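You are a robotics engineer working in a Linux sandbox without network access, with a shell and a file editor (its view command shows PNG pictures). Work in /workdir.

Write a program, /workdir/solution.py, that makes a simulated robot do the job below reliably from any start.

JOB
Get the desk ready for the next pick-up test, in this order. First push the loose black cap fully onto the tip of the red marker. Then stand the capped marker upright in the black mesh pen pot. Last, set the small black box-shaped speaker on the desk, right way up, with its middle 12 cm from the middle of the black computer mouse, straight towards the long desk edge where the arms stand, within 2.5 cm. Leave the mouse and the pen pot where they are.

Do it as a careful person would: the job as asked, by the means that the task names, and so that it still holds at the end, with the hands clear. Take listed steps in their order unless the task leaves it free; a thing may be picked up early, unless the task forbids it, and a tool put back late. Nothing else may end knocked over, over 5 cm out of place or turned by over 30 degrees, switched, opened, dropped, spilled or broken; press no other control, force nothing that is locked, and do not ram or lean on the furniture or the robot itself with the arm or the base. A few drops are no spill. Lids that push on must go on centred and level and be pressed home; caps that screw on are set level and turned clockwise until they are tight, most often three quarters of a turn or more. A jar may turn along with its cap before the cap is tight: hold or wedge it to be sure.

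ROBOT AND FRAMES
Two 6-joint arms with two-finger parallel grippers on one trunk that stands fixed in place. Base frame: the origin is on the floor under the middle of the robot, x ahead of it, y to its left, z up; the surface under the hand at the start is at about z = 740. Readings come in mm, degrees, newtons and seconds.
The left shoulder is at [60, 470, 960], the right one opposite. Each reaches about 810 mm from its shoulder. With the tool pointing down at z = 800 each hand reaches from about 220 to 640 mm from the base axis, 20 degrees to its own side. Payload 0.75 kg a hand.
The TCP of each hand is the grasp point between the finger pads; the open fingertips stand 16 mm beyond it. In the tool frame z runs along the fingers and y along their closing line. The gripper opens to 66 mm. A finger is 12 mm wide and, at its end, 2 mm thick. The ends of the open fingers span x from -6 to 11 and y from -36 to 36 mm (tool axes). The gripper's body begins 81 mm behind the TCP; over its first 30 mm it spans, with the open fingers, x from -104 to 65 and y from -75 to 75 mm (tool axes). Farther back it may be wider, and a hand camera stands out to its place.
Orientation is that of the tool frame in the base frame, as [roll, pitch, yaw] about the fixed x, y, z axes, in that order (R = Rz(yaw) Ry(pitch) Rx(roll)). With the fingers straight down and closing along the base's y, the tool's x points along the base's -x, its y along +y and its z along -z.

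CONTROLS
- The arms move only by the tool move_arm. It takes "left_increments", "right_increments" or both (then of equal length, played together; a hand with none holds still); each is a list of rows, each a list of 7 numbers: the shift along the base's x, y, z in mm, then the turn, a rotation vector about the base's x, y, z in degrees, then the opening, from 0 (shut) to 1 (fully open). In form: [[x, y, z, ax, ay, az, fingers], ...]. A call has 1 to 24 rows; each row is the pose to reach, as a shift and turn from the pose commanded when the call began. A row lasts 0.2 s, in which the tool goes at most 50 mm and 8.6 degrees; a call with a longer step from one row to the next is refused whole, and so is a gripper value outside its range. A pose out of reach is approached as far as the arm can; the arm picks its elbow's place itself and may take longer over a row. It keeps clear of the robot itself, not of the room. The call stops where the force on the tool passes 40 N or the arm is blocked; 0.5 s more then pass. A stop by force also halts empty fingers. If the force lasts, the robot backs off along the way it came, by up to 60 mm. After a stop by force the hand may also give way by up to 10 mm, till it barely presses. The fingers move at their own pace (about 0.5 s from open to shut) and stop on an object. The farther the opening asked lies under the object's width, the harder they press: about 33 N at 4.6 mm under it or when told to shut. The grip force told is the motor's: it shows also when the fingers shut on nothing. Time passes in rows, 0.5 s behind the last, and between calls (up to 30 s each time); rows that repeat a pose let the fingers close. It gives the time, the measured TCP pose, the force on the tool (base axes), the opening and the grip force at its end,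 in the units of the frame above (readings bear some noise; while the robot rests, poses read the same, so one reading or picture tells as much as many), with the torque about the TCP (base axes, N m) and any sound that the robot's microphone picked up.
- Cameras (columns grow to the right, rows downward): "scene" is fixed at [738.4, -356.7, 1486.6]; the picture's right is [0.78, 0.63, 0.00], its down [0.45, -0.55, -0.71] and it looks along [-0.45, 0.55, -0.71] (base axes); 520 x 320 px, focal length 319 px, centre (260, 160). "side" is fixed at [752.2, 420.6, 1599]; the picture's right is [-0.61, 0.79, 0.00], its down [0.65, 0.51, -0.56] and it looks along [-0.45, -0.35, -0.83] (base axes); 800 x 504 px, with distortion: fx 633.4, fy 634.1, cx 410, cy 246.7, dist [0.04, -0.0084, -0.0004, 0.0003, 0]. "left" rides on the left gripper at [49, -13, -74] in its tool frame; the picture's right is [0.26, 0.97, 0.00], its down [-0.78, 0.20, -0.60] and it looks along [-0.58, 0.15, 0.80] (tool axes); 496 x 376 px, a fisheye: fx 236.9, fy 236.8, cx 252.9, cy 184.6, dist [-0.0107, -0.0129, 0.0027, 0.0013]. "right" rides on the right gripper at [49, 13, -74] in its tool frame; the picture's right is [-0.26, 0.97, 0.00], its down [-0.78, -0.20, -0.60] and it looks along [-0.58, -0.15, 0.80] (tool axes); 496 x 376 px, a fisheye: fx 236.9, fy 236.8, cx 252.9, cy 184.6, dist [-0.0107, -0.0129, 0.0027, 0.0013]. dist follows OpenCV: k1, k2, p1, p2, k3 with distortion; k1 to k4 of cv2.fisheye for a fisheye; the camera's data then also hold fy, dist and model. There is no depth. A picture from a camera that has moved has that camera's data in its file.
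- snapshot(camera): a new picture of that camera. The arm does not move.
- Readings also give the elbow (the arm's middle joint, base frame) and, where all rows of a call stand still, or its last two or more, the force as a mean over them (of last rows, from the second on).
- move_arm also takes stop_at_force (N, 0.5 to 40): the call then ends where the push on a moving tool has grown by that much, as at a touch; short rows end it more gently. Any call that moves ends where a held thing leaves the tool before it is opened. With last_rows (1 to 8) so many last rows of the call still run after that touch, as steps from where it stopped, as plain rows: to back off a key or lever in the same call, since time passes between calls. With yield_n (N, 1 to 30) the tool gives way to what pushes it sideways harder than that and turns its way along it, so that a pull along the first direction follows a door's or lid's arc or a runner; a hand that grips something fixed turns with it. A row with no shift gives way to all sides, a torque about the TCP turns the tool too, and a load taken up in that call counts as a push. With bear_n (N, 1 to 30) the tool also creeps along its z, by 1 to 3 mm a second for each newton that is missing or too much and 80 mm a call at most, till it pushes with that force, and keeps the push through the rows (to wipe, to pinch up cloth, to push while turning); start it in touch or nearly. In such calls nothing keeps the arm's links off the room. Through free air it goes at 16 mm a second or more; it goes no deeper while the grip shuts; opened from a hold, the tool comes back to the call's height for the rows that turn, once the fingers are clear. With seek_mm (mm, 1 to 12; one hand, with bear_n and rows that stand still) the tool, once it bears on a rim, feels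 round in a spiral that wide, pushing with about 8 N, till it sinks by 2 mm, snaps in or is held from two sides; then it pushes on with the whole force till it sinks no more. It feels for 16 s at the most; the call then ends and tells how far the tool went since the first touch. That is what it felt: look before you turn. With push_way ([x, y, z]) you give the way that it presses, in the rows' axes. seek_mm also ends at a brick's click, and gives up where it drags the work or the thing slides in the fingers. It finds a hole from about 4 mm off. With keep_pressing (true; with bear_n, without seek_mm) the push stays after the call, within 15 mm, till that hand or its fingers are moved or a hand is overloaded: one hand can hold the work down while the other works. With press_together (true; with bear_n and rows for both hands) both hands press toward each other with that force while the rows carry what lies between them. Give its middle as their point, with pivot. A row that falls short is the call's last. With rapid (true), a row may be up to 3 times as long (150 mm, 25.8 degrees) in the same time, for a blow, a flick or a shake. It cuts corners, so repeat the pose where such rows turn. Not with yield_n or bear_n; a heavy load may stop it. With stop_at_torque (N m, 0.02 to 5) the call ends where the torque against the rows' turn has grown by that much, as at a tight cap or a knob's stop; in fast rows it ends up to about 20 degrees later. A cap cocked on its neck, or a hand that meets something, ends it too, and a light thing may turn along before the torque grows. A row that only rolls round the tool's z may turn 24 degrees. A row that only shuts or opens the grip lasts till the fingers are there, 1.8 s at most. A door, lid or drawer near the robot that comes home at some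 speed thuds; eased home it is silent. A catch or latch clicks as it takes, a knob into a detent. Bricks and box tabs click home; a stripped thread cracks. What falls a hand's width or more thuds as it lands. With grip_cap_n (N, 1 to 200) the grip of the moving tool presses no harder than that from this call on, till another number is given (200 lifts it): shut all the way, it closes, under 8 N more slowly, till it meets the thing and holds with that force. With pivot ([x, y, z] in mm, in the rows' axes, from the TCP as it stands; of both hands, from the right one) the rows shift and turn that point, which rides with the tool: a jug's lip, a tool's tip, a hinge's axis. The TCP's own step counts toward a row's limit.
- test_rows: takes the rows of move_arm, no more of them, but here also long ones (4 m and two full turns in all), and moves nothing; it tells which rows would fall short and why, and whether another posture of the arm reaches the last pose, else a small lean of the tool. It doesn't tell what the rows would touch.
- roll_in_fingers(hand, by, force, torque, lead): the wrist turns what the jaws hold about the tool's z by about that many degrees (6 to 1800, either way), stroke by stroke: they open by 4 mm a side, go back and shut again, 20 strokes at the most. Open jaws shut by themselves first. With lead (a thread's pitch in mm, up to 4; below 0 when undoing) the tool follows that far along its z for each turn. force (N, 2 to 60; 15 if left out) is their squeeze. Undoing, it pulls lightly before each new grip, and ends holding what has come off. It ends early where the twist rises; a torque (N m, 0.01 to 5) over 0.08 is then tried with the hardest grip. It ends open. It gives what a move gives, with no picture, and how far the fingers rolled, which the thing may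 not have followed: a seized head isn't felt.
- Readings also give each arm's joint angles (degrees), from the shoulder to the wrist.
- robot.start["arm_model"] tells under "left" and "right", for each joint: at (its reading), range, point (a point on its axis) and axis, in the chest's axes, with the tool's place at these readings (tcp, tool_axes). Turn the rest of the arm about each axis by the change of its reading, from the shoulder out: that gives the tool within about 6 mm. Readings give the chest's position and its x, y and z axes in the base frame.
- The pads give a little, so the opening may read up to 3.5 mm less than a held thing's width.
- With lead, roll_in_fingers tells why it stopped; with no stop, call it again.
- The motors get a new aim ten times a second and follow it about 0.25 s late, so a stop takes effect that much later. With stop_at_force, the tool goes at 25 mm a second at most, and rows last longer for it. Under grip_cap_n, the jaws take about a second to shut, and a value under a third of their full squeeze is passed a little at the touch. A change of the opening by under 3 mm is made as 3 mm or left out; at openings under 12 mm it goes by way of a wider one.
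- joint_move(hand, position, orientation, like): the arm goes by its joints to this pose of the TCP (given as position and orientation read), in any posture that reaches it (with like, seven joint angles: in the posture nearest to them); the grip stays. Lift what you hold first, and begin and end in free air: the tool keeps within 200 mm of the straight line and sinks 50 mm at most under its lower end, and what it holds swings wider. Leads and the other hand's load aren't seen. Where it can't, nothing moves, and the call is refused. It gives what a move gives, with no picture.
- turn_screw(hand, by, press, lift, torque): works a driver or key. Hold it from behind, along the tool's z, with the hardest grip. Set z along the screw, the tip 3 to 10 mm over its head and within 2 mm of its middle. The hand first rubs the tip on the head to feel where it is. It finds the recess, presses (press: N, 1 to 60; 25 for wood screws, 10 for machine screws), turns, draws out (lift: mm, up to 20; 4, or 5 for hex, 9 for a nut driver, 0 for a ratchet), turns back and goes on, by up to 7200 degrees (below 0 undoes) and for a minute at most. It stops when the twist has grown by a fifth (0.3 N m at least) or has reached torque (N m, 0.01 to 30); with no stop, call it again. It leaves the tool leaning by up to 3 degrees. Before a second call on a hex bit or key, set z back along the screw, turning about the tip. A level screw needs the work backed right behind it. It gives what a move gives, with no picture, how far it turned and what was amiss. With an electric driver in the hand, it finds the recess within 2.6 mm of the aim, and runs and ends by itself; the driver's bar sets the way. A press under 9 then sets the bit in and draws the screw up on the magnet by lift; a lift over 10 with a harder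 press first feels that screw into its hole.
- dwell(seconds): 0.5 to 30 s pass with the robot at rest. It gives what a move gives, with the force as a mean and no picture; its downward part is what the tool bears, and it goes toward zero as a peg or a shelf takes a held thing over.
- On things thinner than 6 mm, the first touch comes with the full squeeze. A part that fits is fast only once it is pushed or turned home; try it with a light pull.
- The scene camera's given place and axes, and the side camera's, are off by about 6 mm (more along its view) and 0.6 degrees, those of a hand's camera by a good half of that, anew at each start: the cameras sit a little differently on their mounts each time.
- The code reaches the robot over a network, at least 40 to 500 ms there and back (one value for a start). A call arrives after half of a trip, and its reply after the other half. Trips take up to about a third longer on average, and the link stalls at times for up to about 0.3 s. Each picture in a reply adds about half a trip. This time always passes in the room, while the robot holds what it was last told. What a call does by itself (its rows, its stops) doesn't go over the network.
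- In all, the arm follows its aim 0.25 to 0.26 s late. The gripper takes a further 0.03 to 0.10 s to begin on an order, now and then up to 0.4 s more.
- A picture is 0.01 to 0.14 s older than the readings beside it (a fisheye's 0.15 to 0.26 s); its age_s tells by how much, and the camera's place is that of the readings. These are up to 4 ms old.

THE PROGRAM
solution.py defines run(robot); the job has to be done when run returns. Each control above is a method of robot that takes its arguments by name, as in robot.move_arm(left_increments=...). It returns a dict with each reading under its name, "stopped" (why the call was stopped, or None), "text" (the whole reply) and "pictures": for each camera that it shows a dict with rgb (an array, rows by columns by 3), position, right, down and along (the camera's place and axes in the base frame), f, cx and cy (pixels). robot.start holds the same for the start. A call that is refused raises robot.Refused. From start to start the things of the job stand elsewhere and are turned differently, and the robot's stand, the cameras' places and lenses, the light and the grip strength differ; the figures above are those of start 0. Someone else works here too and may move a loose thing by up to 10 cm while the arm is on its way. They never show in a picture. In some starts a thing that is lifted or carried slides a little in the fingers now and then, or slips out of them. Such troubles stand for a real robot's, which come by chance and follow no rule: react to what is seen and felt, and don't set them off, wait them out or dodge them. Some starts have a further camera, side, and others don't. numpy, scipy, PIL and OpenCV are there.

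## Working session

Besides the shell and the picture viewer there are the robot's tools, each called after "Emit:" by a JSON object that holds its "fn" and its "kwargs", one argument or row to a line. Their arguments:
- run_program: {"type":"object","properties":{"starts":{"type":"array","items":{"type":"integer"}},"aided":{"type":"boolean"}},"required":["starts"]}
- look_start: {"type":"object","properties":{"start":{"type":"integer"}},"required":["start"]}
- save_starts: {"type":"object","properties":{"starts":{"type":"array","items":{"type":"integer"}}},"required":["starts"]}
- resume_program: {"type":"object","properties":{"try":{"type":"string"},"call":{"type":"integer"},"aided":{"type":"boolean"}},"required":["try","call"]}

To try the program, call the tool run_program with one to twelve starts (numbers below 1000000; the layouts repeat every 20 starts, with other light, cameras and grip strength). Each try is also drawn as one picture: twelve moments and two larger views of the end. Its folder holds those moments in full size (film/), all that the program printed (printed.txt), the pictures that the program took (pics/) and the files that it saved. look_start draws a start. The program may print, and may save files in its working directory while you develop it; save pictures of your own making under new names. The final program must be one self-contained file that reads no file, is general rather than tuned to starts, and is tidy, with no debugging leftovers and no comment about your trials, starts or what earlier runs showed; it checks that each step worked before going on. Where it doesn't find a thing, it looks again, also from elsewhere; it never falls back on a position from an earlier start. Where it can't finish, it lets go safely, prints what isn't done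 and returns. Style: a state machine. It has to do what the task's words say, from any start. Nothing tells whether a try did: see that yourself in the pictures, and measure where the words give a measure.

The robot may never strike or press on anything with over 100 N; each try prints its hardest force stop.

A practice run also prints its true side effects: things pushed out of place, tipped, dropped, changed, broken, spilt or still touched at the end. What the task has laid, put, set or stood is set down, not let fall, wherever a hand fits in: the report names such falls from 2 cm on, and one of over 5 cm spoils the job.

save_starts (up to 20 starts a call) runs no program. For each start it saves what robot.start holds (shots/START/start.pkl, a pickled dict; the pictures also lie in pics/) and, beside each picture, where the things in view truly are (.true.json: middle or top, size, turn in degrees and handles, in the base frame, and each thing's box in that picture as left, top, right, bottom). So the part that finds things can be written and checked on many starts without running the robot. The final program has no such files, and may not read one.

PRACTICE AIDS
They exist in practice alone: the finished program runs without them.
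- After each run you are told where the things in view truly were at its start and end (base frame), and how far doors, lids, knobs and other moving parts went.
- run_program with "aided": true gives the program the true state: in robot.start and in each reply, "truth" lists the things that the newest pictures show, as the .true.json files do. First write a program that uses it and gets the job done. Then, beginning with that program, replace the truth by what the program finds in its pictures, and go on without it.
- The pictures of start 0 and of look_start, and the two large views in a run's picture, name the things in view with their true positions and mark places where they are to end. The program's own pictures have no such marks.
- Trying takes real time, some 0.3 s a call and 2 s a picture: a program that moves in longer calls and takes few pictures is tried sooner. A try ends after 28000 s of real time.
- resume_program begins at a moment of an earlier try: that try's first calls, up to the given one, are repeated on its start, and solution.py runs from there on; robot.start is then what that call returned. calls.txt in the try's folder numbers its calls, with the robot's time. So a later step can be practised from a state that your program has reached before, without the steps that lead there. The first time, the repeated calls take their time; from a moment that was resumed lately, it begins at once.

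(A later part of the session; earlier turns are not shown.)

```bash
cd /workdir; ls; wc src/*; cat mk.sh; ls runs | tail -20
```

```text
crop.py
dev
mk.sh
mont.py
pics
runs
shots
solution.py
src
start0
tabul.py
v
   70   215  1771 src/a_head.py
  177   982  7453 src/b_shapes.py
  199  1352 10651 src/c_vision.py
  347  2366 18152 src/d_arm.py
  156   923  8717 src/e_eyes.py
  192  1397 10325 src/f_plan.py
  154   979  7998 src/g_join.py
  346  1666 15996 src/h_job.py
 1641  9880 81063 total
#!/bin/bash
# mk.sh [final]
cd /workdir; cat src/[a-z]_*.py > solution.py; [ "$1" = final ] || cat v/trace.py >> solution.py; python3 -c "import ast;ast.parse(open('solution.py').read())"
014_start17
015_start17
016_start17
017_start0
017_start1
017_start2
017_start4
017_start5
017_start6
018_start1
018_start2
018_start5
018_start7
018_start8
018_start9
019_start6
019_start7
020_start5
021_start6
021_start7
```

```bash
cd /workdir; cat src/a_head.py src/b_shapes.py src/d_arm.py
```

```text
"""Cap the red marker, stand it in the pen pot and set the speaker down before the mouse.

Lengths are in mm, angles in degrees and forces in N, in the base frame unless said otherwise.
"""
from dataclasses import dataclass, field, replace

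import cv2
import numpy as np
from scipy.ndimage import map_coordinates
from scipy.optimize import least_squares
from scipy.spatial.transform import Rotation

DESK = 740.0
WORK_AREA = np.array([[200.0, -400.0], [800.0, 460.0]])
X, Y, Z = np.eye(3)


# ---------------------------------------------------------------- geometry

def norm(v):
    return np.linalg.norm(v, axis=-1)


def unit(v):
    v = np.asarray(v, float)
    return v / (norm(v)[..., None] + 1e-12)


def dot(a, b):
    return (a * b).sum(-1)


def turn(vector):
    """Rotation matrices of rotation vectors."""
    vector = np.asarray(vector, float)
    matrices = Rotation.from_rotvec(vector.reshape(-1, 3), degrees=True).as_matrix()
    return matrices.reshape(vector.shape + (3,))


def about(axis, angle):
    return turn(np.asarray(angle, float)[..., None] * axis)


def turn_vector(matrix):
    return Rotation.from_matrix(matrix).as_rotvec(degrees=True)


def apply(matrix, vector):
    return (matrix @ np.asarray(vector, float)[..., None])[..., 0]


def inverse(matrix):
    return np.swapaxes(matrix, -1, -2)


def frame(x, y):
    """Axes with the given x and with y as near to the given one as it can be."""
    x, y = np.broadcast_arrays(unit(x), y)
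    y = unit(y - x * dot(x, y)[..., None])
    return np.stack([x, y, np.cross(x, y)], -1)


def grid(*ranges):
    return np.stack(np.meshgrid(*ranges, indexing='ij'), -1).reshape(-1, len(ranges)).astype(float)


def wrap(angle, period=360):
    return (angle + period / 2) % period - period / 2


# ---------------------------------------------------------------- shapes
# An outline is what an eye sees of a shape's rim: points, outward normals and the colour inside.

BLACK, RED = 0, 1
MARKER_LENGTH, CAP_LENGTH, CAP_DEPTH = 126.0, 50.0, 38.0
POT_RADIUS, POT_HEIGHT = 40.0, 98.0


def ring(radius, count=24):
    angles = np.linspace(0, 2 * np.pi, count, endpoint=False)
    return radius * np.stack([np.cos(angles), np.sin(angles)], -1)


def disc_x(x, radius):
    return np.insert(ring(radius), 0, x, axis=1)


def disc_z(z, radius):
    return np.insert(ring(radius, 36), 2, z, axis=1)


def hull_outline(corners, eye, count, colour=BLACK):
    """Outline of a convex body."""
    middle = corners.mean(0)
    axes = frame(middle - eye, [0.31, 0.83, 0.47])
    seen = (corners - eye) @ axes
    flat = 100 * seen[:, 1:] / seen[:, :1]
    order = cv2.convexHull(flat.astype(np.float32), returnPoints=False)[:, 0]
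    order = np.append(order, order[0])
    lengths = np.append(0, np.cumsum(norm(np.diff(flat[order], axis=0))))
    along = (np.arange(count) + 0.5) * lengths[-1] / count
    side = np.searchsorted(lengths, along) - 1
    tangents = corners[order[side + 1]] - corners[order[side]]
    points = corners[order[side]] + tangents * ((along - lengths[side]) / np.diff(lengths)[side])[:, None]
    normals = unit(np.cross(tangents, points - eye))
    return points, normals * np.sign(dot(normals, points - middle))[:, None], np.full(count, colour)


def joined(*outlines):
    return tuple(np.concatenate(part) for part in zip(*outlines))


def only(outline, keep):
    return tuple(part[keep(outline[0])] for part in outline)


def marker_outline(eye):
    """The red parts of the marker; its tip is at the origin and points along x."""
    across = unit(np.cross(X, eye))
    facing = np.cross(across, X)
    back = np.r_[3:37:3, 41:57:3, 91:121:3].astype(float)
    radius = np.interp(back, [0, 9, 10, 19, 37.9, 38, 88, 121], [0.7, 2.0, 2.4, 4.2, 4.7, 6, 6, 4.8])
    parts = [(-back[:, None] * X + side * radius[:, None] * across, np.tile(side * across, (len(back), 1)))
             for side in (-1, 1)]
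    angles = np.radians([55, 72, 90, 108, 125])[:, None]
    for x, size, outward in ((0, 0.5, 1), (-58, 6, -1), (-87.5, 6, 1), (-121.5, 4.8, -1)):
        points = x * X + size * (np.cos(angles) * across + np.sin(angles) * facing)
        parts.append((points, np.tile(outward * X, (len(points), 1))))
    points, normals = joined(*parts)
    return points, normals, np.full(len(points), RED)


CAP_CORNERS = np.vstack([disc_x(0, 6.5), disc_x(-47, 6.5), disc_x(-CAP_LENGTH, 4.8)])


def cap_outline(eye):
    """The cap; its mouth is at the origin and opens along x, and its closed end bears a red disc."""
    points, normals, colours = hull_outline(CAP_CORNERS, eye, 56)
    if unit(eye + CAP_LENGTH * X)[0] < -0.3 and norm(eye) < 400:
        colours[points[:, 0] < 0.3 - CAP_LENGTH] = RED
    return points, normals, colours


def capped_outline(eye):
    """The marker with the cap on, in the marker's axes."""
    points, normals, colours = cap_outline((eye + CAP_DEPTH * X) * [-1, -1, 1])
    cap = points * [-1, -1, 1] - CAP_DEPTH * X, normals * [-1, -1, 1], colours
    return joined(only(marker_outline(eye), lambda p: p[:, 0] < -CAP_DEPTH),
                  only(cap, lambda p: p[:, 0] > 2 - CAP_DEPTH))


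def mouse_corners():
    sections = [(-53, 6, 10), (-48, 17, 19), (-38, 26, 29), (-22, 31, 37), (-5, 31, 39), (15, 30, 36),
                (35, 28, 29), (47, 23, 22), (53, 14, 17)]
    arch = [(1, 0.05), (1, 0.35), (0.85, 0.68), (0.5, 0.92), (0.15, 1)]
    return np.array([(x, side * width * a, height * b)
                     for x, width, height in sections for a, b in arch for side in (-1, 1)])


MOUSE_CORNERS = mouse_corners()
SPEAKER_CORNERS = grid([-22.5, 22.5], [-17, 17], [0, 19])


def mouse_outline(eye):
    return hull_outline(MOUSE_CORNERS, eye, 60)


def speaker_outline(eye):
    return hull_outline(SPEAKER_CORNERS, eye, 48)


def pot_outline(eye):
    return joined(hull_outline(np.vstack([disc_z(0, 39.5), disc_z(4, 39.5)]), eye, 44),
                  hull_outline(disc_z(POT_HEIGHT - 1.5, POT_RADIUS), eye, 36))


def finger_outline(eye):
    """The edges of the fully open fingers, in the tool's axes."""
    edges = [((7.4, 34, 16.8), (15.5, 50, -22), 16, X), ((7.4, 32.7, 16.8), (-2.3, 32.7, 16.8), 5, Z),
             ((-2.3, 32.7, 16.8), (-18.9, 37, -35), 14, -X)]
    parts = []
    for mirror in ([1, 1, 1], [1, -1, 1]):
        for start, end, count, outward in edges:
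            points = np.linspace(start, end, count + 2)[1:-1] * mirror
            normals = unit(np.cross(points[-1] - points[0], points - eye))
            parts.append((points, normals * np.sign(normals @ outward)[:, None], np.full(count, BLACK)))
    return joined(*parts)


@dataclass(frozen=True, eq=False)
class Shape:
    """A thing in one way of resting on the desk."""
    name: str
    outline: object
    size: tuple                 # length along its heading, width, height
    rounding: float             # of its corners, seen from above
    period: float               # it looks the same after this turn; 0 if it is round
    least: float                # score that a sighting needs
    probe: tuple                # a point on it that has the colour below
    colour: int = BLACK
    origin: tuple = (0, 0, 0)   # of its outline, from the desk under its middle
    axes: np.ndarray = field(default_factory=lambda: np.eye(3))

    def pose(self, base, heading):
        rest = about(Z, heading)
        return rest @ self.axes, base + apply(rest, self.origin)


MARKER = Shape('marker', marker_outline, (126, 12, 12), 6, 360, 0.38, (20, 0, 6), RED, (63, 0, 6))
CAPPED = Shape('marker', capped_outline, (138, 13, 13), 6, 360, 0.38, (-45, 0, 6), RED, (57, 0, 6))
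CAP = Shape('cap', cap_outline, (14, 14, 50), 7, 0, 0.42, (0, 0, 20), axes=frame(-Z, Y))
FALLEN_CAP = Shape('cap', cap_outline, (50, 14, 14), 6, 360, 0.5, (0, 0, 6), origin=(25, 0, 6.5))
MOUSE = Shape('mouse', mouse_outline, (106, 62, 39), 22, 360, 0.46, (0, 24, 10))
SPEAKER = Shape('speaker', speaker_outline, (46, 35, 20), 2, 180, 0.42, (19, 13, 15))
POT = Shape('pot', pot_outline, (80, 80, POT_HEIGHT), 40, 0, 0.27, (0, 0, 3))
FULL_POT = replace(POT, size=(90, 90, 142), rounding=45)


@dataclass(eq=False)
class Thing:
    """A shape at a place on the desk, with its score and the camera's skew where it was seen."""
    shape: Shape
    base: np.ndarray
    heading: float
    score: float = 1.0
    skew: np.ndarray = field(default_factory=lambda: np.zeros(3))

    @property
    def xy(self):
        return self.base[:2]

    def pose(self):
        return self.shape.pose(self.base, self.heading)

    def near(self, other, distance, angle):
        return (self.shape is other.shape and norm(self.xy - other.xy) < distance
                and abs(wrap(self.heading - other.heading, self.shape.period or 1)) < angle)

    def distance(self, points):
        """From points to the upright prism that holds the thing."""
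        size, rounding = np.array(self.shape.size), self.shape.rounding
        local = (points - np.append(self.xy, DESK)) @ about(Z, self.heading)
        beside = norm(np.maximum(abs(local[..., :2]) - size[:2] / 2 + rounding, 0)) - rounding
        above = local[..., 2] - size[2]
        return np.hypot(np.maximum(beside, 0), np.maximum(above, 0)) + np.minimum(np.maximum(beside, above), 0)


# ---------------------------------------------------------------- arms

FULL_OPENING = 66.0
PLATFORM_EDGE, PLATFORM_TOP = 190.0, 860.0
PAD = np.array([2.5, 0, 0])     # middle line of the finger pads, in the tool's axes
FINGERTIP = 16.4
HAND_CAMERA = np.array([49.0, 0, -74])
FIRST_GAP = 30.0                # between the tip and the cap where the hands meet


def finger_spheres():
    """Spheres (x, y, z, radius) that fill one finger; y counts from its pad."""
    spheres = []
    for z in (14, 9, 3, -4, -12, -21, -31, -42, -54, -66):
        low, high = -2.3 - 0.3 * (17 - z), 7.4 + 0.2 * (17 - z)
        thickness = min(1.5 + (0.42 if z > -25 else 0.66) * (17 - z), 44)
        radius = np.clip(thickness / 2, 2.5, 12)
        for x in np.linspace(low + radius, high - radius, 3 if z > 0 else 2):
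            spheres += [(x, y, z, radius) for y in {radius, max(radius, thickness - radius)}]
    return np.array(spheres)


FINGER_SPHERES = finger_spheres()
HAND_SPHERES = np.array(
    [(x, y, -95, 22) for x in (-5, 15) for y in (-56, -28, 0, 28, 56)]
    + [(-80, 0, -108, 30), (-42, 0, -120, 20), (52, -14, -82, 19), (52, 14, -82, 19), (45, 0, -108, 22),
       (0, 0, -135, 36), (0, 0, -170, 38), (0, 0, -205, 40)], float)


class Trouble(Exception):
    """A step did not go as planned; the desk has to be looked at again."""


@dataclass(eq=False)
class Held:
    """A thing in the fingers: the axes and origin of its outline, in the tool's axes."""
    shape: Shape
    axes: np.ndarray
    origin: np.ndarray
    DOUBT = np.array([4, 0.6, 2.5, 5, 0.8])    # of the values that `moved` takes

    def moved(self, values):
        """Axes and origin after a shift (3 values) and a turn about its y and z (2) between the pads."""
        twist, pads = turn(values[..., 3:5] @ self.axes.T[1:]), PAD + 10 * Z
        return twist @ self.axes, pads + apply(twist, self.origin - pads) + values[..., :3] @ self.axes.T

    def tool_pose(self, axes, origin):
        """Where the tool is when the thing has a pose."""
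        axes = axes @ self.axes.T
        return origin - axes @ self.origin, axes

    def fit_for_capping(self):
        """Whether the marker or the cap still points out of the fingers, and is held at a good place."""
        behind = (self.origin - PAD - 12 * Z) @ self.axes[:, 0]
        least, most = (CAP_DEPTH + 6, 75) if self.shape is MARKER else (18, CAP_LENGTH - 3)
        return least < behind < most and self.axes[2, 0] > 0.1

    def spheres(self):
        if self.shape is SPEAKER:
            centres, radius = grid([-13, 13], [-8, 8], [10]), 12
        else:
            front = CAP_LENGTH - CAP_DEPTH if self.shape is CAPPED else 0
            back = CAP_LENGTH if self.shape.name == 'cap' else MARKER_LENGTH
            centres, radius = grid(np.linspace(front - 5, 5 - back, int(back / 8)), [0], [0]), 7
        return np.insert(centres @ self.axes.T + self.origin, 3, radius, axis=1)


class Arm:
    """One arm: its kinematics, its latest readings and what it was last told."""
    SLACK = np.array([0.15, 1.0, 0.42, 0.15, 0.18, 0.1])    # what friction holds back of each joint's command
    STIFFNESS = np.array([175, 180, 380, 68, 110, 30])      # N m per radian
    ELBOW_OFFSET = 11.3
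    STRETCHED = 64      # elbow reading under which the arm is nearly straight

    def __init__(self, name, start):
        model = start['arm_model'][name]
        points = np.array(model['point'])
        self.name, self.side = name, 1 if name == 'left' else -1
        self.shoulder = points[1] + start['chest position'][2] * Z
        self.upper, self.fore = norm(points[3] - points[1]), norm(points[5] - points[3])
        self.hand = norm(np.array(model['tcp']) - points[5])
        self.grip, self.held = 1.0, None
        self.skew = np.zeros(3)     # from the hand's axes as read to the true ones
        self.mount = np.zeros(3)    # from the camera's given place to the true one
        self.read(start)
        self.restart()
        axes, eye = camera_pose(start['pictures'][name])
        self.in_camera = axes.T @ self.axes, (self.position - eye) @ axes

    def read(self, reply):
        self.position = np.array(reply[self.name + '_position'], float)
        self.axes = Rotation.from_euler('xyz', reply[self.name + '_orientation'], degrees=True).as_matrix()
        self.opening = reply[self.name + '_opening']
        self.joints = self.solve(self.position, self.axes)

    def read_picture(self, picture):
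        """Take the tool's pose from that of its camera, since the joints may creep after a move."""
        axes, eye = camera_pose(picture)
        self.axes, self.position = axes @ self.in_camera[0], eye + axes @ self.in_camera[1]
        self.joints = self.solve(self.position, self.axes)

    def restart(self):
        """Take the measured pose as the commanded one."""
        self.command, self.sag, self.slack = self.joints, np.zeros(6), np.zeros(6)

    def links(self, joints):
        """Elbow, wrist, TCP and tool axes."""
        q = np.moveaxis(joints, -1, 0)
        swing = about(Z, q[0])
        forearm = swing @ about(Y, q[1] + q[2])
        axes = forearm @ about(Z, q[3]) @ about(Y, q[4]) @ about(Z, q[5])
        elbow = self.shoulder + self.upper * (swing @ about(Y, q[1] + self.ELBOW_OFFSET))[..., 2]
        wrist = elbow + self.fore * forearm[..., 2]
        return elbow, wrist, wrist + self.hand * axes[..., 2], axes

    def solve(self, position, axes):
        """Joint angles for tool poses; out of reach, the elbow comes out straight."""
        x, y, z = np.moveaxis(position - self.hand * axes[..., 2] - self.shoulder, -1, 0)
        bend = np.arccos(np.clip((x * x + y * y + z * z - self.upper ** 2 - self.fore ** 2)
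                                 / (2 * self.upper * self.fore), -1, 1))
        lean = np.arctan2(np.hypot(x, y), z) - np.arctan2(self.fore * np.sin(bend),
                                                          self.upper + self.fore * np.cos(bend))
        swing, lean, bend = np.degrees([np.arctan2(y, x), lean, bend])
        m = inverse(about(Z, swing) @ about(Y, lean + bend)) @ axes
        wrist = np.degrees([np.arctan2(m[..., 1, 2], m[..., 0, 2]), np.arccos(np.clip(m[..., 2, 2], -1, 1)),
                            np.arctan2(m[..., 2, 1], -m[..., 2, 0])])
        return np.stack([swing, lean - self.ELBOW_OFFSET, bend + self.ELBOW_OFFSET, *wrist], -1)

    @staticmethod
    def strain(joints):
        """How awkward postures are: under 1 is easy, infinite is not to be taken."""
        q = np.moveaxis(joints, -1, 0)
        cost = ((np.maximum(70 - q[2], 0) / 15) ** 2 + (np.maximum(q[2] - 130, 0) / 12) ** 2
                + (q[3] / 120) ** 4 + ((q[4] - 70) / 45) ** 4 + (q[5] / 155) ** 6)
        allowed = ((q[1] > -90) & (q[1] < 68) & (q[2] > 30) & (q[2] < 160) & (abs(q[3]) < 160)
                   & (q[4] > 14) & (q[4] < 121) & (abs(q[5]) < 166))
        return np.where(allowed, cost, np.inf)

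    def eased(self, path):
        """The path, stepped wherever the shoulder and elbow of a stretched arm would turn against each other.

        Their friction would then read as a force that stops the arm; the one that raises the hand goes first.
        """
        points, nudge = [], np.array([0, 0.05, 0.05, 0, 0, 0])
        for start, end in zip([self.joints, *path], path):
            change = end - start
            if change[1] * change[2] >= 0 or min(start[2], end[2]) > self.STRETCHED:
                points.append(end)
                continue
            stairs = np.linspace(start, end, int(abs(change[2]) / 4) + 2)
            for a, b in zip(stairs, stairs[1:]):
                top = np.where(nudge, np.minimum(a, b), (a + b) / 2)
                points += [a - nudge, top - 2 * nudge, top - nudge, b]
        return points

    def jacobian(self, point):
        """Shift of a point that rides with the tool (mm), and turn (degrees), per degree of each joint."""
        _, _, positions, axes = self.links(self.joints + 0.01 * np.vstack([np.zeros(6), np.eye(6)]))
        points = positions + apply(axes, (point - positions[0]) @ axes[0])
        return np.hstack([points[1:] - points[0], turn_vector(axes[1:] @ axes[0].T)]).T / 0.01

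    def lean_for(self, force, point):
        """How far the joints must be told beyond where they are, to push with a force at a point."""
        torques = np.degrees(self.jacobian(point)[:3]).T @ force / 1000
        return np.degrees(torques / self.STIFFNESS)

    def spheres(self, joints=None, opening=None, loaded=True):
        """Centres and radii of spheres that fill the fingers, the hand, the arm and what it holds."""
        elbow, wrist, position, axes = self.links(self.joints if joints is None else joints)
        finger = FINGER_SPHERES + [0, (self.opening if opening is None else opening) / 2, 0, 0]
        load = [self.held.spheres()] if self.held and loaded else []
        local = np.vstack([finger, finger * [1, -1, 1, 1], *load, HAND_SPHERES])
        steps = np.linspace(0, 1, 7)[1:, None]
        centres = [local[:, :3] @ inverse(axes) + position[..., None, :],
                   wrist[..., None, :] + steps * (elbow - wrist)[..., None, :],
                   elbow[..., None, :] + steps * (self.shoulder - elbow)[..., None, :]]
        return np.concatenate(centres, -2), np.append(local[:, 3], np.full(12, 42))

    def as_read(self, axes):
        """The axes to be read when the hand truly has the given ones."""
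        return turn(-self.skew) @ axes

    def lookout(self, ahead, aside):
        """A pose from which the hand's camera looks down on a point of the desk, `aside` to its own side."""
        target = np.array([ahead, self.side * aside, self.shoulder[2]])
        outward = unit(target - self.shoulder)
        return target - 200 * outward + (DESK + 260 - target[2]) * Z, frame(-outward, np.cross(Z, outward))

    def carried(self, axes, origin):
        """A pose in the tool's axes, in the base frame as read."""
        return self.axes @ axes, self.position + apply(self.axes, origin)


def gap_between(first, second):
    """The least gap between two sets of spheres; of the many small ones, every third is taken."""
    (a, a_radii), (b, b_radii) = [(centres[..., keep, :], radii[keep]) for centres, radii in (first, second)
                                  for keep in [(radii > 15) | (np.arange(len(radii)) % 3 == 0)]]
    return (norm(a[..., :, None, :] - b[..., None, :, :]) - a_radii[:, None] - b_radii).min((-1, -2))


def gap_to_room(spheres, things):
    """The least gap from spheres to the things and the robot's platform, and from the large ones to the desk."""
    centres, radii = spheres
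    platform = np.maximum(centres[..., 0] - PLATFORM_EDGE, centres[..., 2] - PLATFORM_TOP)
    gaps = [platform[..., :-6] - radii[:-6], (centres[..., 2] - DESK - radii)[..., radii > 15]]
    gaps += [thing.distance(centres) - radii for thing in things]
    return np.min([gap.min(-1) for gap in gaps], axis=0)


def crowding(gap):
    """What a gap to the surroundings costs."""
    return np.where(gap > 3, (np.maximum(24 - gap, 0) / 8) ** 2, np.inf)


class Body:
    """Moves the arms, making up for their joints' friction and sag."""

    def __init__(self, robot):
        self.robot = robot
        self.arms = [Arm(name, robot.start) for name in ('left', 'right')]
        self.heard, self.moves = '', 0

    def other(self, arm):
        return self.arms[arm is self.arms[0]]

    def send(self, rows, **options):
        """One call; raises Trouble where it was stopped or a held thing is gone."""
        arguments = {arm.name + '_increments': np.asarray(table, float).tolist() for arm, table in rows.items()}
        reply = self.robot.move_arm(**arguments, **options)
        self.moves += 1
        self.heard += str(reply.get('heard') or '')
        trouble = reply['stopped']
        for arm in self.arms:
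            arm.read(reply)
            if arm in rows and reply['stopped']:
                arm.restart()
            if arm.held and arm.opening < 0.45 * arm.held.shape.size[1]:
                trouble = f'the {arm.held.shape.name} has slipped out of the {arm.name} hand'
                arm.held = None
        if trouble:
            raise Trouble(trouble)

    def command(self, targets):
        """Send joint commands, one list for each arm and all equally long, in rows short enough."""
        tables = {arm: np.vstack([arm.command, joints]) for arm, joints in targets.items()}
        cuts = 1
        for arm, table in tables.items():
            _, _, positions, axes = arm.links(table)
            cuts = np.maximum(cuts, np.ceil(np.maximum(norm(np.diff(positions, axis=0)) / 44,
                                                       norm(turn_vector(axes[1:] @ inverse(axes[:-1]))) / 7.8)))
        tables = {arm: np.vstack([np.linspace(a, b, int(cut) + 1)[1:] for a, b, cut in zip(table, table[1:], cuts)])
                  for arm, table in tables.items()}
        for first in range(0, int(cuts.sum()), 24):
            rows = {}
            for arm, table in tables.items():
                _, _, positions, axes = arm.links(np.vstack([arm.command, table[first:first + 24]]))
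                rows[arm] = np.insert(np.hstack([positions[1:] - positions[0], turn_vector(axes[1:] @ axes[0].T)]),
                                      6, arm.grip, axis=1)
                arm.command = table[first:first + 24][-1]
            self.send(rows)

    def follow(self, arm, path, free=True):
        """Take the joints along a path; in free air, learn from where they end how the arm sags."""
        start, slacks = arm.joints, [arm.slack]
        path = np.vstack([*arm.eased(path), path[-1]])
        for step in np.diff(np.vstack([start, path]), axis=0):
            slacks.append(np.where(abs(step) > 0.02, np.sign(step) * arm.SLACK, slacks[-1]))
        self.command({arm: path + arm.sag + slacks[1:]})
        lag = arm.command - arm.joints
        arm.slack = np.where(abs(arm.joints - start) > 0.12, slacks[-1], np.clip(lag - arm.sag, -arm.SLACK, arm.SLACK))
        if free:
            arm.sag = lag - arm.slack

    def glide(self, arm, position, axes, step=25, free=True):
        """Move the tool in a straight line."""
        twist = turn_vector(axes @ arm.axes.T)
        count = int(max(norm(position - arm.position) / step, norm(twist) / 6)) + 1
        parts = np.linspace(0, 1, count + 1)[1:, None]
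        path = arm.solve(arm.position + parts * (position - arm.position), turn(parts * twist) @ arm.axes)
        if abs(np.diff(np.vstack([arm.joints, path]), axis=0)).max() > 60:
            raise Trouble(f'the {arm.name} wrist cannot follow a straight move')
        self.follow(arm, path, free)

    def settle(self, arm, position, axes, within, lever=np.zeros(3)):
        """Correct what is left, at a point of the tool, with the joints of least friction if they will do."""
        weights = np.array([1, 1, 1, 0.8, 0.8, 0.8])
        for _ in range(4):
            point = arm.position + arm.axes @ lever
            error = np.append(position + axes @ lever - point, turn_vector(axes @ arm.axes.T))
            if norm(error[:3]) < within and norm(error[3:]) < max(within, 1):
                return
            slopes = arm.jacobian(point)
            for used in ([0, 3, 4, 5], [0, 2, 3, 4, 5], [0, 1, 2, 3, 4, 5]):
                step = np.zeros(6)
                step[used] = np.linalg.lstsq(slopes[:, used] * weights[:, None], error * weights, rcond=None)[0]
                rest = error - slopes @ step
                if norm(rest[:3]) < 0.6 * within and norm(rest[3:]) < 0.7:
                    break
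            if norm(error[:3]) > 30 or abs(step).max() > 15:
                raise Trouble(f'the {arm.name} hand does not get to its place')
            self.follow(arm, [arm.joints + step])

    def reach(self, arm, position, axes, within=1.3, step=25, lever=np.zeros(3)):
        self.glide(arm, position, axes, step)
        self.settle(arm, position, axes, within, lever)

    def travel(self, arm, position, axes, things):
        """Go by the joints to a pose, lifting the hand on the way as far as the things need it."""
        goal = arm.solve(position, axes)
        other = self.other(arm).spheres()
        best = None
        for lift, fold in ((0, 0), (4, 0), (8, 0), (13, 0), (20, 0), (20, 15), (32, 25), (45, 45)):
            raised = np.array([0, -lift, fold, 0, 0, 0])
            corners = [arm.joints, arm.joints + raised, goal + raised, goal] if lift else [arm.joints, goal]
            path = np.vstack([np.linspace(a, b, int(np.max(abs(b - a) / [3, 3, 4, 6, 6, 7])) + 2)[1:]
                              for a, b in zip(corners, corners[1:])])
            spheres = arm.spheres(np.vstack([arm.joints, path]), max(arm.opening, arm.grip * FULL_OPENING))
            gaps = np.min([gap_to_room(spheres, things), gap_between(spheres, other),
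                           (spheres[0][..., 2] - spheres[1] - DESK).min(-1)], axis=0)
            steps = np.arange(len(gaps))
            needed = np.minimum(35, np.minimum(gaps[0] + 3 * steps, gaps[-1] + 3 * steps[::-1]) - 4)
            spare = (gaps - needed).min()
            if best is None or spare > best[0]:
                best = spare, path
            if spare >= 0:
                break
        if best[0] < -22:
            raise Trouble(f'there is no free way for the {arm.name} hand')
        self.follow(arm, best[1])

    def touch_down(self, arm, position, axes):
        """Lower the tool lightly past a pose till the desk bears it; gives the height at which it does."""
        for depth in (6, 11, 16):
            self.glide(arm, position - depth * Z, axes, step=6, free=False)
            if arm.position[2] - (position[2] - depth) > 3:
                return arm.position[2]
        raise Trouble(f'the {arm.name} hand has not met the desk')

    def open(self, arm, opening):
        arm.grip, arm.held = min(opening / FULL_OPENING, 1.0), None
        self.send({arm: [[0, 0, 0, 0, 0, 0, arm.grip]] * 2})

    def shut(self, arm, force):
        arm.grip = 0.0
        self.send({arm: np.zeros((6, 7))}, grip_cap_n=force)
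```

```bash
cd /workdir; cat src/h_job.py
```

```text
# ---------------------------------------------------------------- the job

SPEAKER_OFFSET = np.array([-120.0, 0])      # from the mouse, towards the desk's edge at the robot
LOOKOUTS = [(480, 110), (600, 40), (400, 20), (560, 220)]
MOST_TROUBLES, MOST_PICKS = 14, 24


@dataclass
class Route:
    """How a thing gets into a hand: `arm` takes it, and sets it down for the `takers` if there are any."""
    cost: float
    name: str
    arm: Arm
    grips: Grips
    takers: list = None


class Job:
    """The state machine: each state is a method that gives the next one, or None at the end."""

    def __init__(self, robot):
        self.robot = robot
        self.body = Body(robot)
        self.arms = self.body.arms
        self.eyes = Eyes(self.body)
        self.random = np.random.default_rng(0)
        self.things, self.picks = {}, []
        self.looked = 0         # the number of moves made when the desk was last seen
        self.join = None        # while the cap is being put on
        self.relay = None       # an arm that is to set its load down, and the arms that are to take it
        self.capped = self.stood = self.placed = False

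    def run(self):
        state, troubles = self.begin, 0
        while state:
            try:
                state = state()
            except (Trouble, self.robot.Refused) as trouble:
                print(f'{state.__name__}: {trouble}')
                troubles += 1
                state = self.recover if troubles < MOST_TROUBLES and len(self.picks) < MOST_PICKS else self.give_up
        steps = {'capping the marker': self.capped, 'standing the marker in the pot': self.stood,
                 'setting the speaker down before the mouse': self.placed}
        undone = [step for step, done in steps.items() if not done]
        print('Not done: ' + '; '.join(undone) if undone else 'The desk is ready.')

    # ---- states

    def begin(self):
        pictures = self.robot.start['pictures']
        for arm in self.arms:
            self.eyes.calibrate(arm, pictures[arm.name])
        self.things = self.eyes.survey(self.on_desk(), pictures)
        return self.survey if self.needed() - set(self.things) else self.choose

    def survey(self):
        """Look at the whole desk, from other places too if need be, and judge what is done."""
        found = {}
        for lookout in LOOKOUTS:
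            for arm in sorted(self.arms, key=lambda a: not a.held):
                self.withdraw(arm, lookout if lookout[1] > 100 or arm.side > 0 else (lookout[0], 250))
            found = {**found, **self.eyes.survey(self.on_desk())}
            self.things.update(found)
            self.looked = self.body.moves
            if self.capped and not self.holder('marker') and 'pot' in found:
                lying = 'marker' in found and found['marker'].score > 0.7
                self.stood = self.eyes.red_in(found['pot']) and (self.stood or not lying)
            if self.stood:
                self.things.pop('marker', None)
            missing = self.needed() - set(found)
            if not missing:
                self.placed = self.stood and not self.holder('speaker') and norm(
                    found['speaker'].xy - found['mouse'].xy - SPEAKER_OFFSET) < 14
                return self.choose
        raise Trouble('not in sight: ' + ', '.join(sorted(missing)))

    def choose(self):
        if self.relay:
            return self.pass_on
        if not self.capped:
            return self.cap_marker if self.holder('marker') and self.holder('cap') else self.fetch_parts
        if not self.stood:
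            return self.stand_marker if self.holder('marker') else self.fetch_marker
        if not self.placed:
            return self.place_speaker if self.holder('speaker') else self.fetch_speaker
        return None

    def fetch_parts(self):
        """Take the next step towards having the marker in one hand and the cap in the other."""
        plans = []
        for holder, capper in (self.arms, self.arms[::-1]):
            if self.holder('marker') in (None, holder) and self.holder('cap') in (None, capper):
                plans.append([self.route(name, [arm], sequel) for name, arm, sequel in (
                    ('marker', holder, lambda arm, held: 0),
                    ('cap', capper, lambda arm, held: self.standing(arm, with_cap_on(held)).cost)) if not arm.held])
        routes = min(plans, key=lambda plan: sum(route.cost for route in plan))
        return self.take(min(routes, key=lambda route: not route.takers))

    def fetch_marker(self):
        return self.take(self.route('marker', self.arms, lambda arm, held: self.standing(arm, held).cost))

    def fetch_speaker(self):
        return self.take(self.route('speaker', self.arms, lambda arm, held: self.delivery(arm, held).cost))

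    def pass_on(self):
        """Set a thing on bare desk, where it can be taken with a better grip."""
        arm, takers = self.relay
        self.put_aside(arm, takers)
        self.relay = None
        self.withdraw(arm)
        return self.choose

    def cap_marker(self):
        body, holder, capper = self.body, self.holder('marker'), self.holder('cap')
        for arm in self.arms:
            self.eyes.check_hold(arm)
            if not arm.held.fit_for_capping():
                self.relay = arm, [arm]
                return self.choose
        holding, capping = plan_meeting(holder, capper, self.others(), self.eyes, self.random)
        if not np.isfinite(holding.cost):
            raise Trouble('the hands cannot meet')
        self.travel(capper, capping.position - 50 * capping.axes @ capper.held.axes[:, 0], capping.axes)
        self.travel(holder, holding.position, holding.axes)
        self.glance()
        body.settle(holder, holding.position, holding.axes, within=4)
        body.reach(capper, capping.position, capping.axes, within=4)
        self.join = Join(body, self.eyes, holder, capper)
        self.join.align()
        self.join.slide_on(self.random)
        self.join.press()
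        capper.held = with_cap_on(Held(CAP, *self.join.in_fingers(1, self.join.values)))
        self.capped, self.join = True, None
        body.open(holder, 40)
        body.glide(holder, holder.position - 55 * holder.axes[:, 2], holder.axes)
        self.eyes.check_hold(capper)
        return self.choose

    def stand_marker(self):
        body, arm = self.body, self.holder('marker')
        self.withdraw(body.other(arm))
        pose = self.standing(arm, arm.held)
        if not np.isfinite(pose.cost):
            self.relay = arm, [body.other(arm)]
            return self.choose
        outward = unit(pose.axes[:, 2] * [1, 1, 0])
        self.travel(arm, pose.position + 125 * Z - 120 * outward + 40 * np.cross(Z, outward), pose.axes)
        self.eyes.check_hold(arm)
        for within, height in ((9, 50), (6, 14)):
            pot = self.look_closely(arm, 'pot', within)
            pose = self.feasible(self.standing(arm, arm.held, pose.axes), 'pot')
            foot = pose.position + pose.axes @ (arm.held.origin - MARKER_LENGTH * arm.held.axes[:, 0])
            centred = pose.position + np.append(pot.xy - foot[:2], 0)
            if height > 20:
                body.reach(arm, centred + 118 * Z, arm.as_read(pose.axes), within=3)
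            body.reach(arm, (centred if height > 20 else pose.position) + height * Z, arm.as_read(pose.axes), within=3)
        self.let_go(arm, pose, 40)
        self.stood = True
        return self.survey

    def place_speaker(self):
        arm = self.holder('speaker')
        pose = self.delivery(arm, arm.held)
        if not np.isfinite(pose.cost):
            self.relay = arm, [self.body.other(arm)]
            return self.choose
        self.set_down(arm, pose)
        return self.survey

    def recover(self):
        """Get the hands into free air."""
        for arm in self.arms:
            self.rise(arm)
        return self.survey

    def give_up(self):
        """Set down what the hands hold, as low as can be, and take them away."""
        for arm in self.arms:
            for step in (self.rise, self.put_aside, self.withdraw):
                try:
                    step(arm)
                except (Trouble, self.robot.Refused) as trouble:
                    print(f'give_up: {trouble}')

    # ---- what is where

    def holder(self, name):
        return next((arm for arm in self.arms if arm.held and arm.held.shape.name == name), None)

    def on_desk(self):
        """The shapes that may be on the desk now."""
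        parts = [CAPPED] if self.capped else [MARKER, CAP] + [FALLEN_CAP] * ('cap' in self.picks)
        return [shape for shape in [MOUSE, POT, SPEAKER] + parts if not self.holder(shape.name)]

    def needed(self):
        return {shape.name for shape in self.on_desk()} - ({'marker'} if self.stood else set())

    def others(self, *names):
        """The things on the desk, but for the named ones."""
        return [replace(thing, shape=FULL_POT) if name == 'pot' and self.stood else thing
                for name, thing in self.things.items() if name not in names]

    def glance(self):
        """Make sure that nobody has moved a thing while the hands were on their way."""
        if self.looked < self.body.moves:
            self.looked = self.body.moves
            found = self.eyes.survey([thing.shape for thing in self.things.values()])
            moved = {name: thing for name, thing in found.items() if 25 < norm(thing.xy - self.things[name].xy) < 140}
            self.things.update(moved)
            if moved:
                raise Trouble('moved meanwhile: ' + ', '.join(moved))

    def look_closely(self, arm, name, within):
        self.glance()
        thing = self.eyes.close_look(arm, self.things[name], within)
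        if thing is None:
            raise Trouble(f'the {name} is not where it was')
        self.things[name] = thing
        return thing

    # ---- plans

    @staticmethod
    def feasible(pose, goal):
        if not np.isfinite(pose.cost):
            raise Trouble(f'the hand cannot get at the {goal}')
        return pose

    def standing(self, arm, held, like=None):
        return plan_standing(arm, held, self.things['pot'], self.others('pot', 'marker', 'cap'), like)

    def delivery(self, arm, held):
        return plan_delivery(arm, held, self.things['mouse'].xy + SPEAKER_OFFSET, self.others('speaker'))

    def route(self, name, arms, sequel):
        """The cheapest way to get a thing into one of some hands, counting the cost of what follows."""
        thing, others = self.things[name], self.others(name)
        routes, sequels = [], {}
        for arm in arms:
            for pitch in GRIPS[thing.shape].pitches:
                grips = replace(GRIPS[thing.shape], pitches=(pitch,))
                pose = plan_grasp(arm, thing, grips, others)
                following = sequel(arm, pose.held)
                sequels[arm] = min(following, sequels.get(arm, np.inf))
                routes.append(Route(pose.cost + following, name, arm, grips))
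        least = min(sequels.values())
        for arm in self.arms:
            cost = plan_grasp(arm, thing, any_grips(thing.shape), others).cost + 6 * bool(arm.held)
            routes.append(Route(cost + least + 7 + 4 * self.picks.count(name), name, arm, any_grips(thing.shape),
                                [taker for taker in arms if sequels[taker] < least + 2]))
        return min(routes, key=lambda route: route.cost)

    # ---- moves

    def travel(self, arm, position, axes):
        self.glance()
        self.body.travel(arm, position, axes, self.others())

    def take(self, route):
        arm = self.feasible(route, route.name).arm
        if len(self.picks) >= MOST_PICKS:
            raise Trouble('too many attempts')
        self.put_aside(arm)
        self.withdraw(self.body.other(arm))
        self.pick(arm, route.name, route.grips)
        self.relay = route.takers and (arm, route.takers)
        return self.choose

    def pick(self, arm, name, grips):
        """Close in on a thing, looking at it twice on the way, and lift it."""
        body, others = self.body, self.others(name)
        pose = self.feasible(plan_grasp(arm, self.things[name], grips, others), name)
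        arm.grip = grips.opening / FULL_OPENING
        self.travel(arm, pose.back(100), arm.as_read(pose.axes))
        for within, distance in ((9, 55 if name == 'speaker' else 38), (6, 12)):
            thing = self.look_closely(arm, name, within)
            pose = self.feasible(plan_grasp(arm, thing, grips, others, pose.axes), name)
            body.reach(arm, pose.back(distance), arm.as_read(pose.axes), within=1 + distance / 12)
        axes = arm.as_read(pose.axes)
        if thing.shape is CAP:
            body.reach(arm, pose.position, axes, step=8)
        else:
            body.reach(arm, pose.position + 5 * Z, axes, step=8)
            if thing.shape is not SPEAKER:
                body.open(arm, 19)
            height = body.touch_down(arm, pose.position - grips.clear * Z, axes)
            body.glide(arm, np.append(pose.position[:2], height + grips.clear + 1), axes)
        body.shut(arm, grips.force)
        self.picks.append(name)
        width = thing.shape.size[int(abs(pose.held.axes[1, 1]) > 0.5)]
        if not width - 5 < arm.opening < width + 2.5:
            body.open(arm, grips.opening)
            raise Trouble(f'the fingers have not closed properly on the {name}')
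        arm.held = pose.held
        del self.things[name]
        body.glide(arm, arm.position + 25 * Z, arm.axes, step=12)

    def put_aside(self, arm, takers=None):
        """Set what a hand holds on bare desk."""
        if arm.held:
            self.withdraw(self.body.other(arm))
            pose = self.feasible(plan_relay(arm, arm.held, takers or [arm], self.others(), self.eyes), 'bare desk')
            self.set_down(arm, pose)

    def set_down(self, arm, pose):
        shape = pose.held.shape
        axes = pose.axes @ pose.held.axes @ shape.axes.T
        base = pose.position + pose.axes @ pose.held.origin - axes @ shape.origin
        self.travel(arm, pose.position + 28 * Z, arm.as_read(pose.axes))
        self.glance()
        self.body.reach(arm, pose.position + 10 * Z, arm.as_read(pose.axes), within=2, step=12)
        self.let_go(arm, pose, GRIPS[shape].opening)
        self.things[shape.name] = Thing(shape, base, np.degrees(np.arctan2(axes[1, 0], axes[0, 0])))

    def let_go(self, arm, pose, opening):
        """Lower a held thing till it is borne, open the fingers and draw the hand back."""
        body, axes = self.body, arm.as_read(pose.axes)
        height = body.touch_down(arm, pose.position, axes)
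        body.glide(arm, np.append(pose.position[:2], height), axes, free=False)
        body.open(arm, opening)
        body.glide(arm, arm.position - 55 * arm.axes[:, 2] + 5 * Z, arm.axes, step=15)

    def rise(self, arm):
        """Lift a hand till it and its load are clear of the other's, of the desk and of the things on it."""
        join, self.join = self.join, None
        if join:
            join.draw_apart()
        centres, radii = arm.spheres()
        for lift in range(0, 150, 10):
            spheres = centres + lift * Z, radii
            if min(gap_to_room(spheres, self.others()), (spheres[0][:, 2] - radii).min() - DESK) > 20:
                break
        if lift:
            self.body.glide(arm, arm.position + lift * Z, arm.axes, step=15)

    def withdraw(self, arm, lookout=(480, 330)):
        """Take a hand out of the other's way: up to a lookout, or with its load low over bare desk."""
        pose = plan_waiting(arm, self.others(), self.eyes) if arm.held else Pose()
        position, axes = (pose.position + 25 * Z, pose.axes) if np.isfinite(pose.cost) else arm.lookout(*lookout)
        if norm(position - arm.position) > 30:
            arm.grip = 0 if arm.held else 1
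            self.travel(arm, position, axes)


def run(robot):
    Job(robot).run()
```

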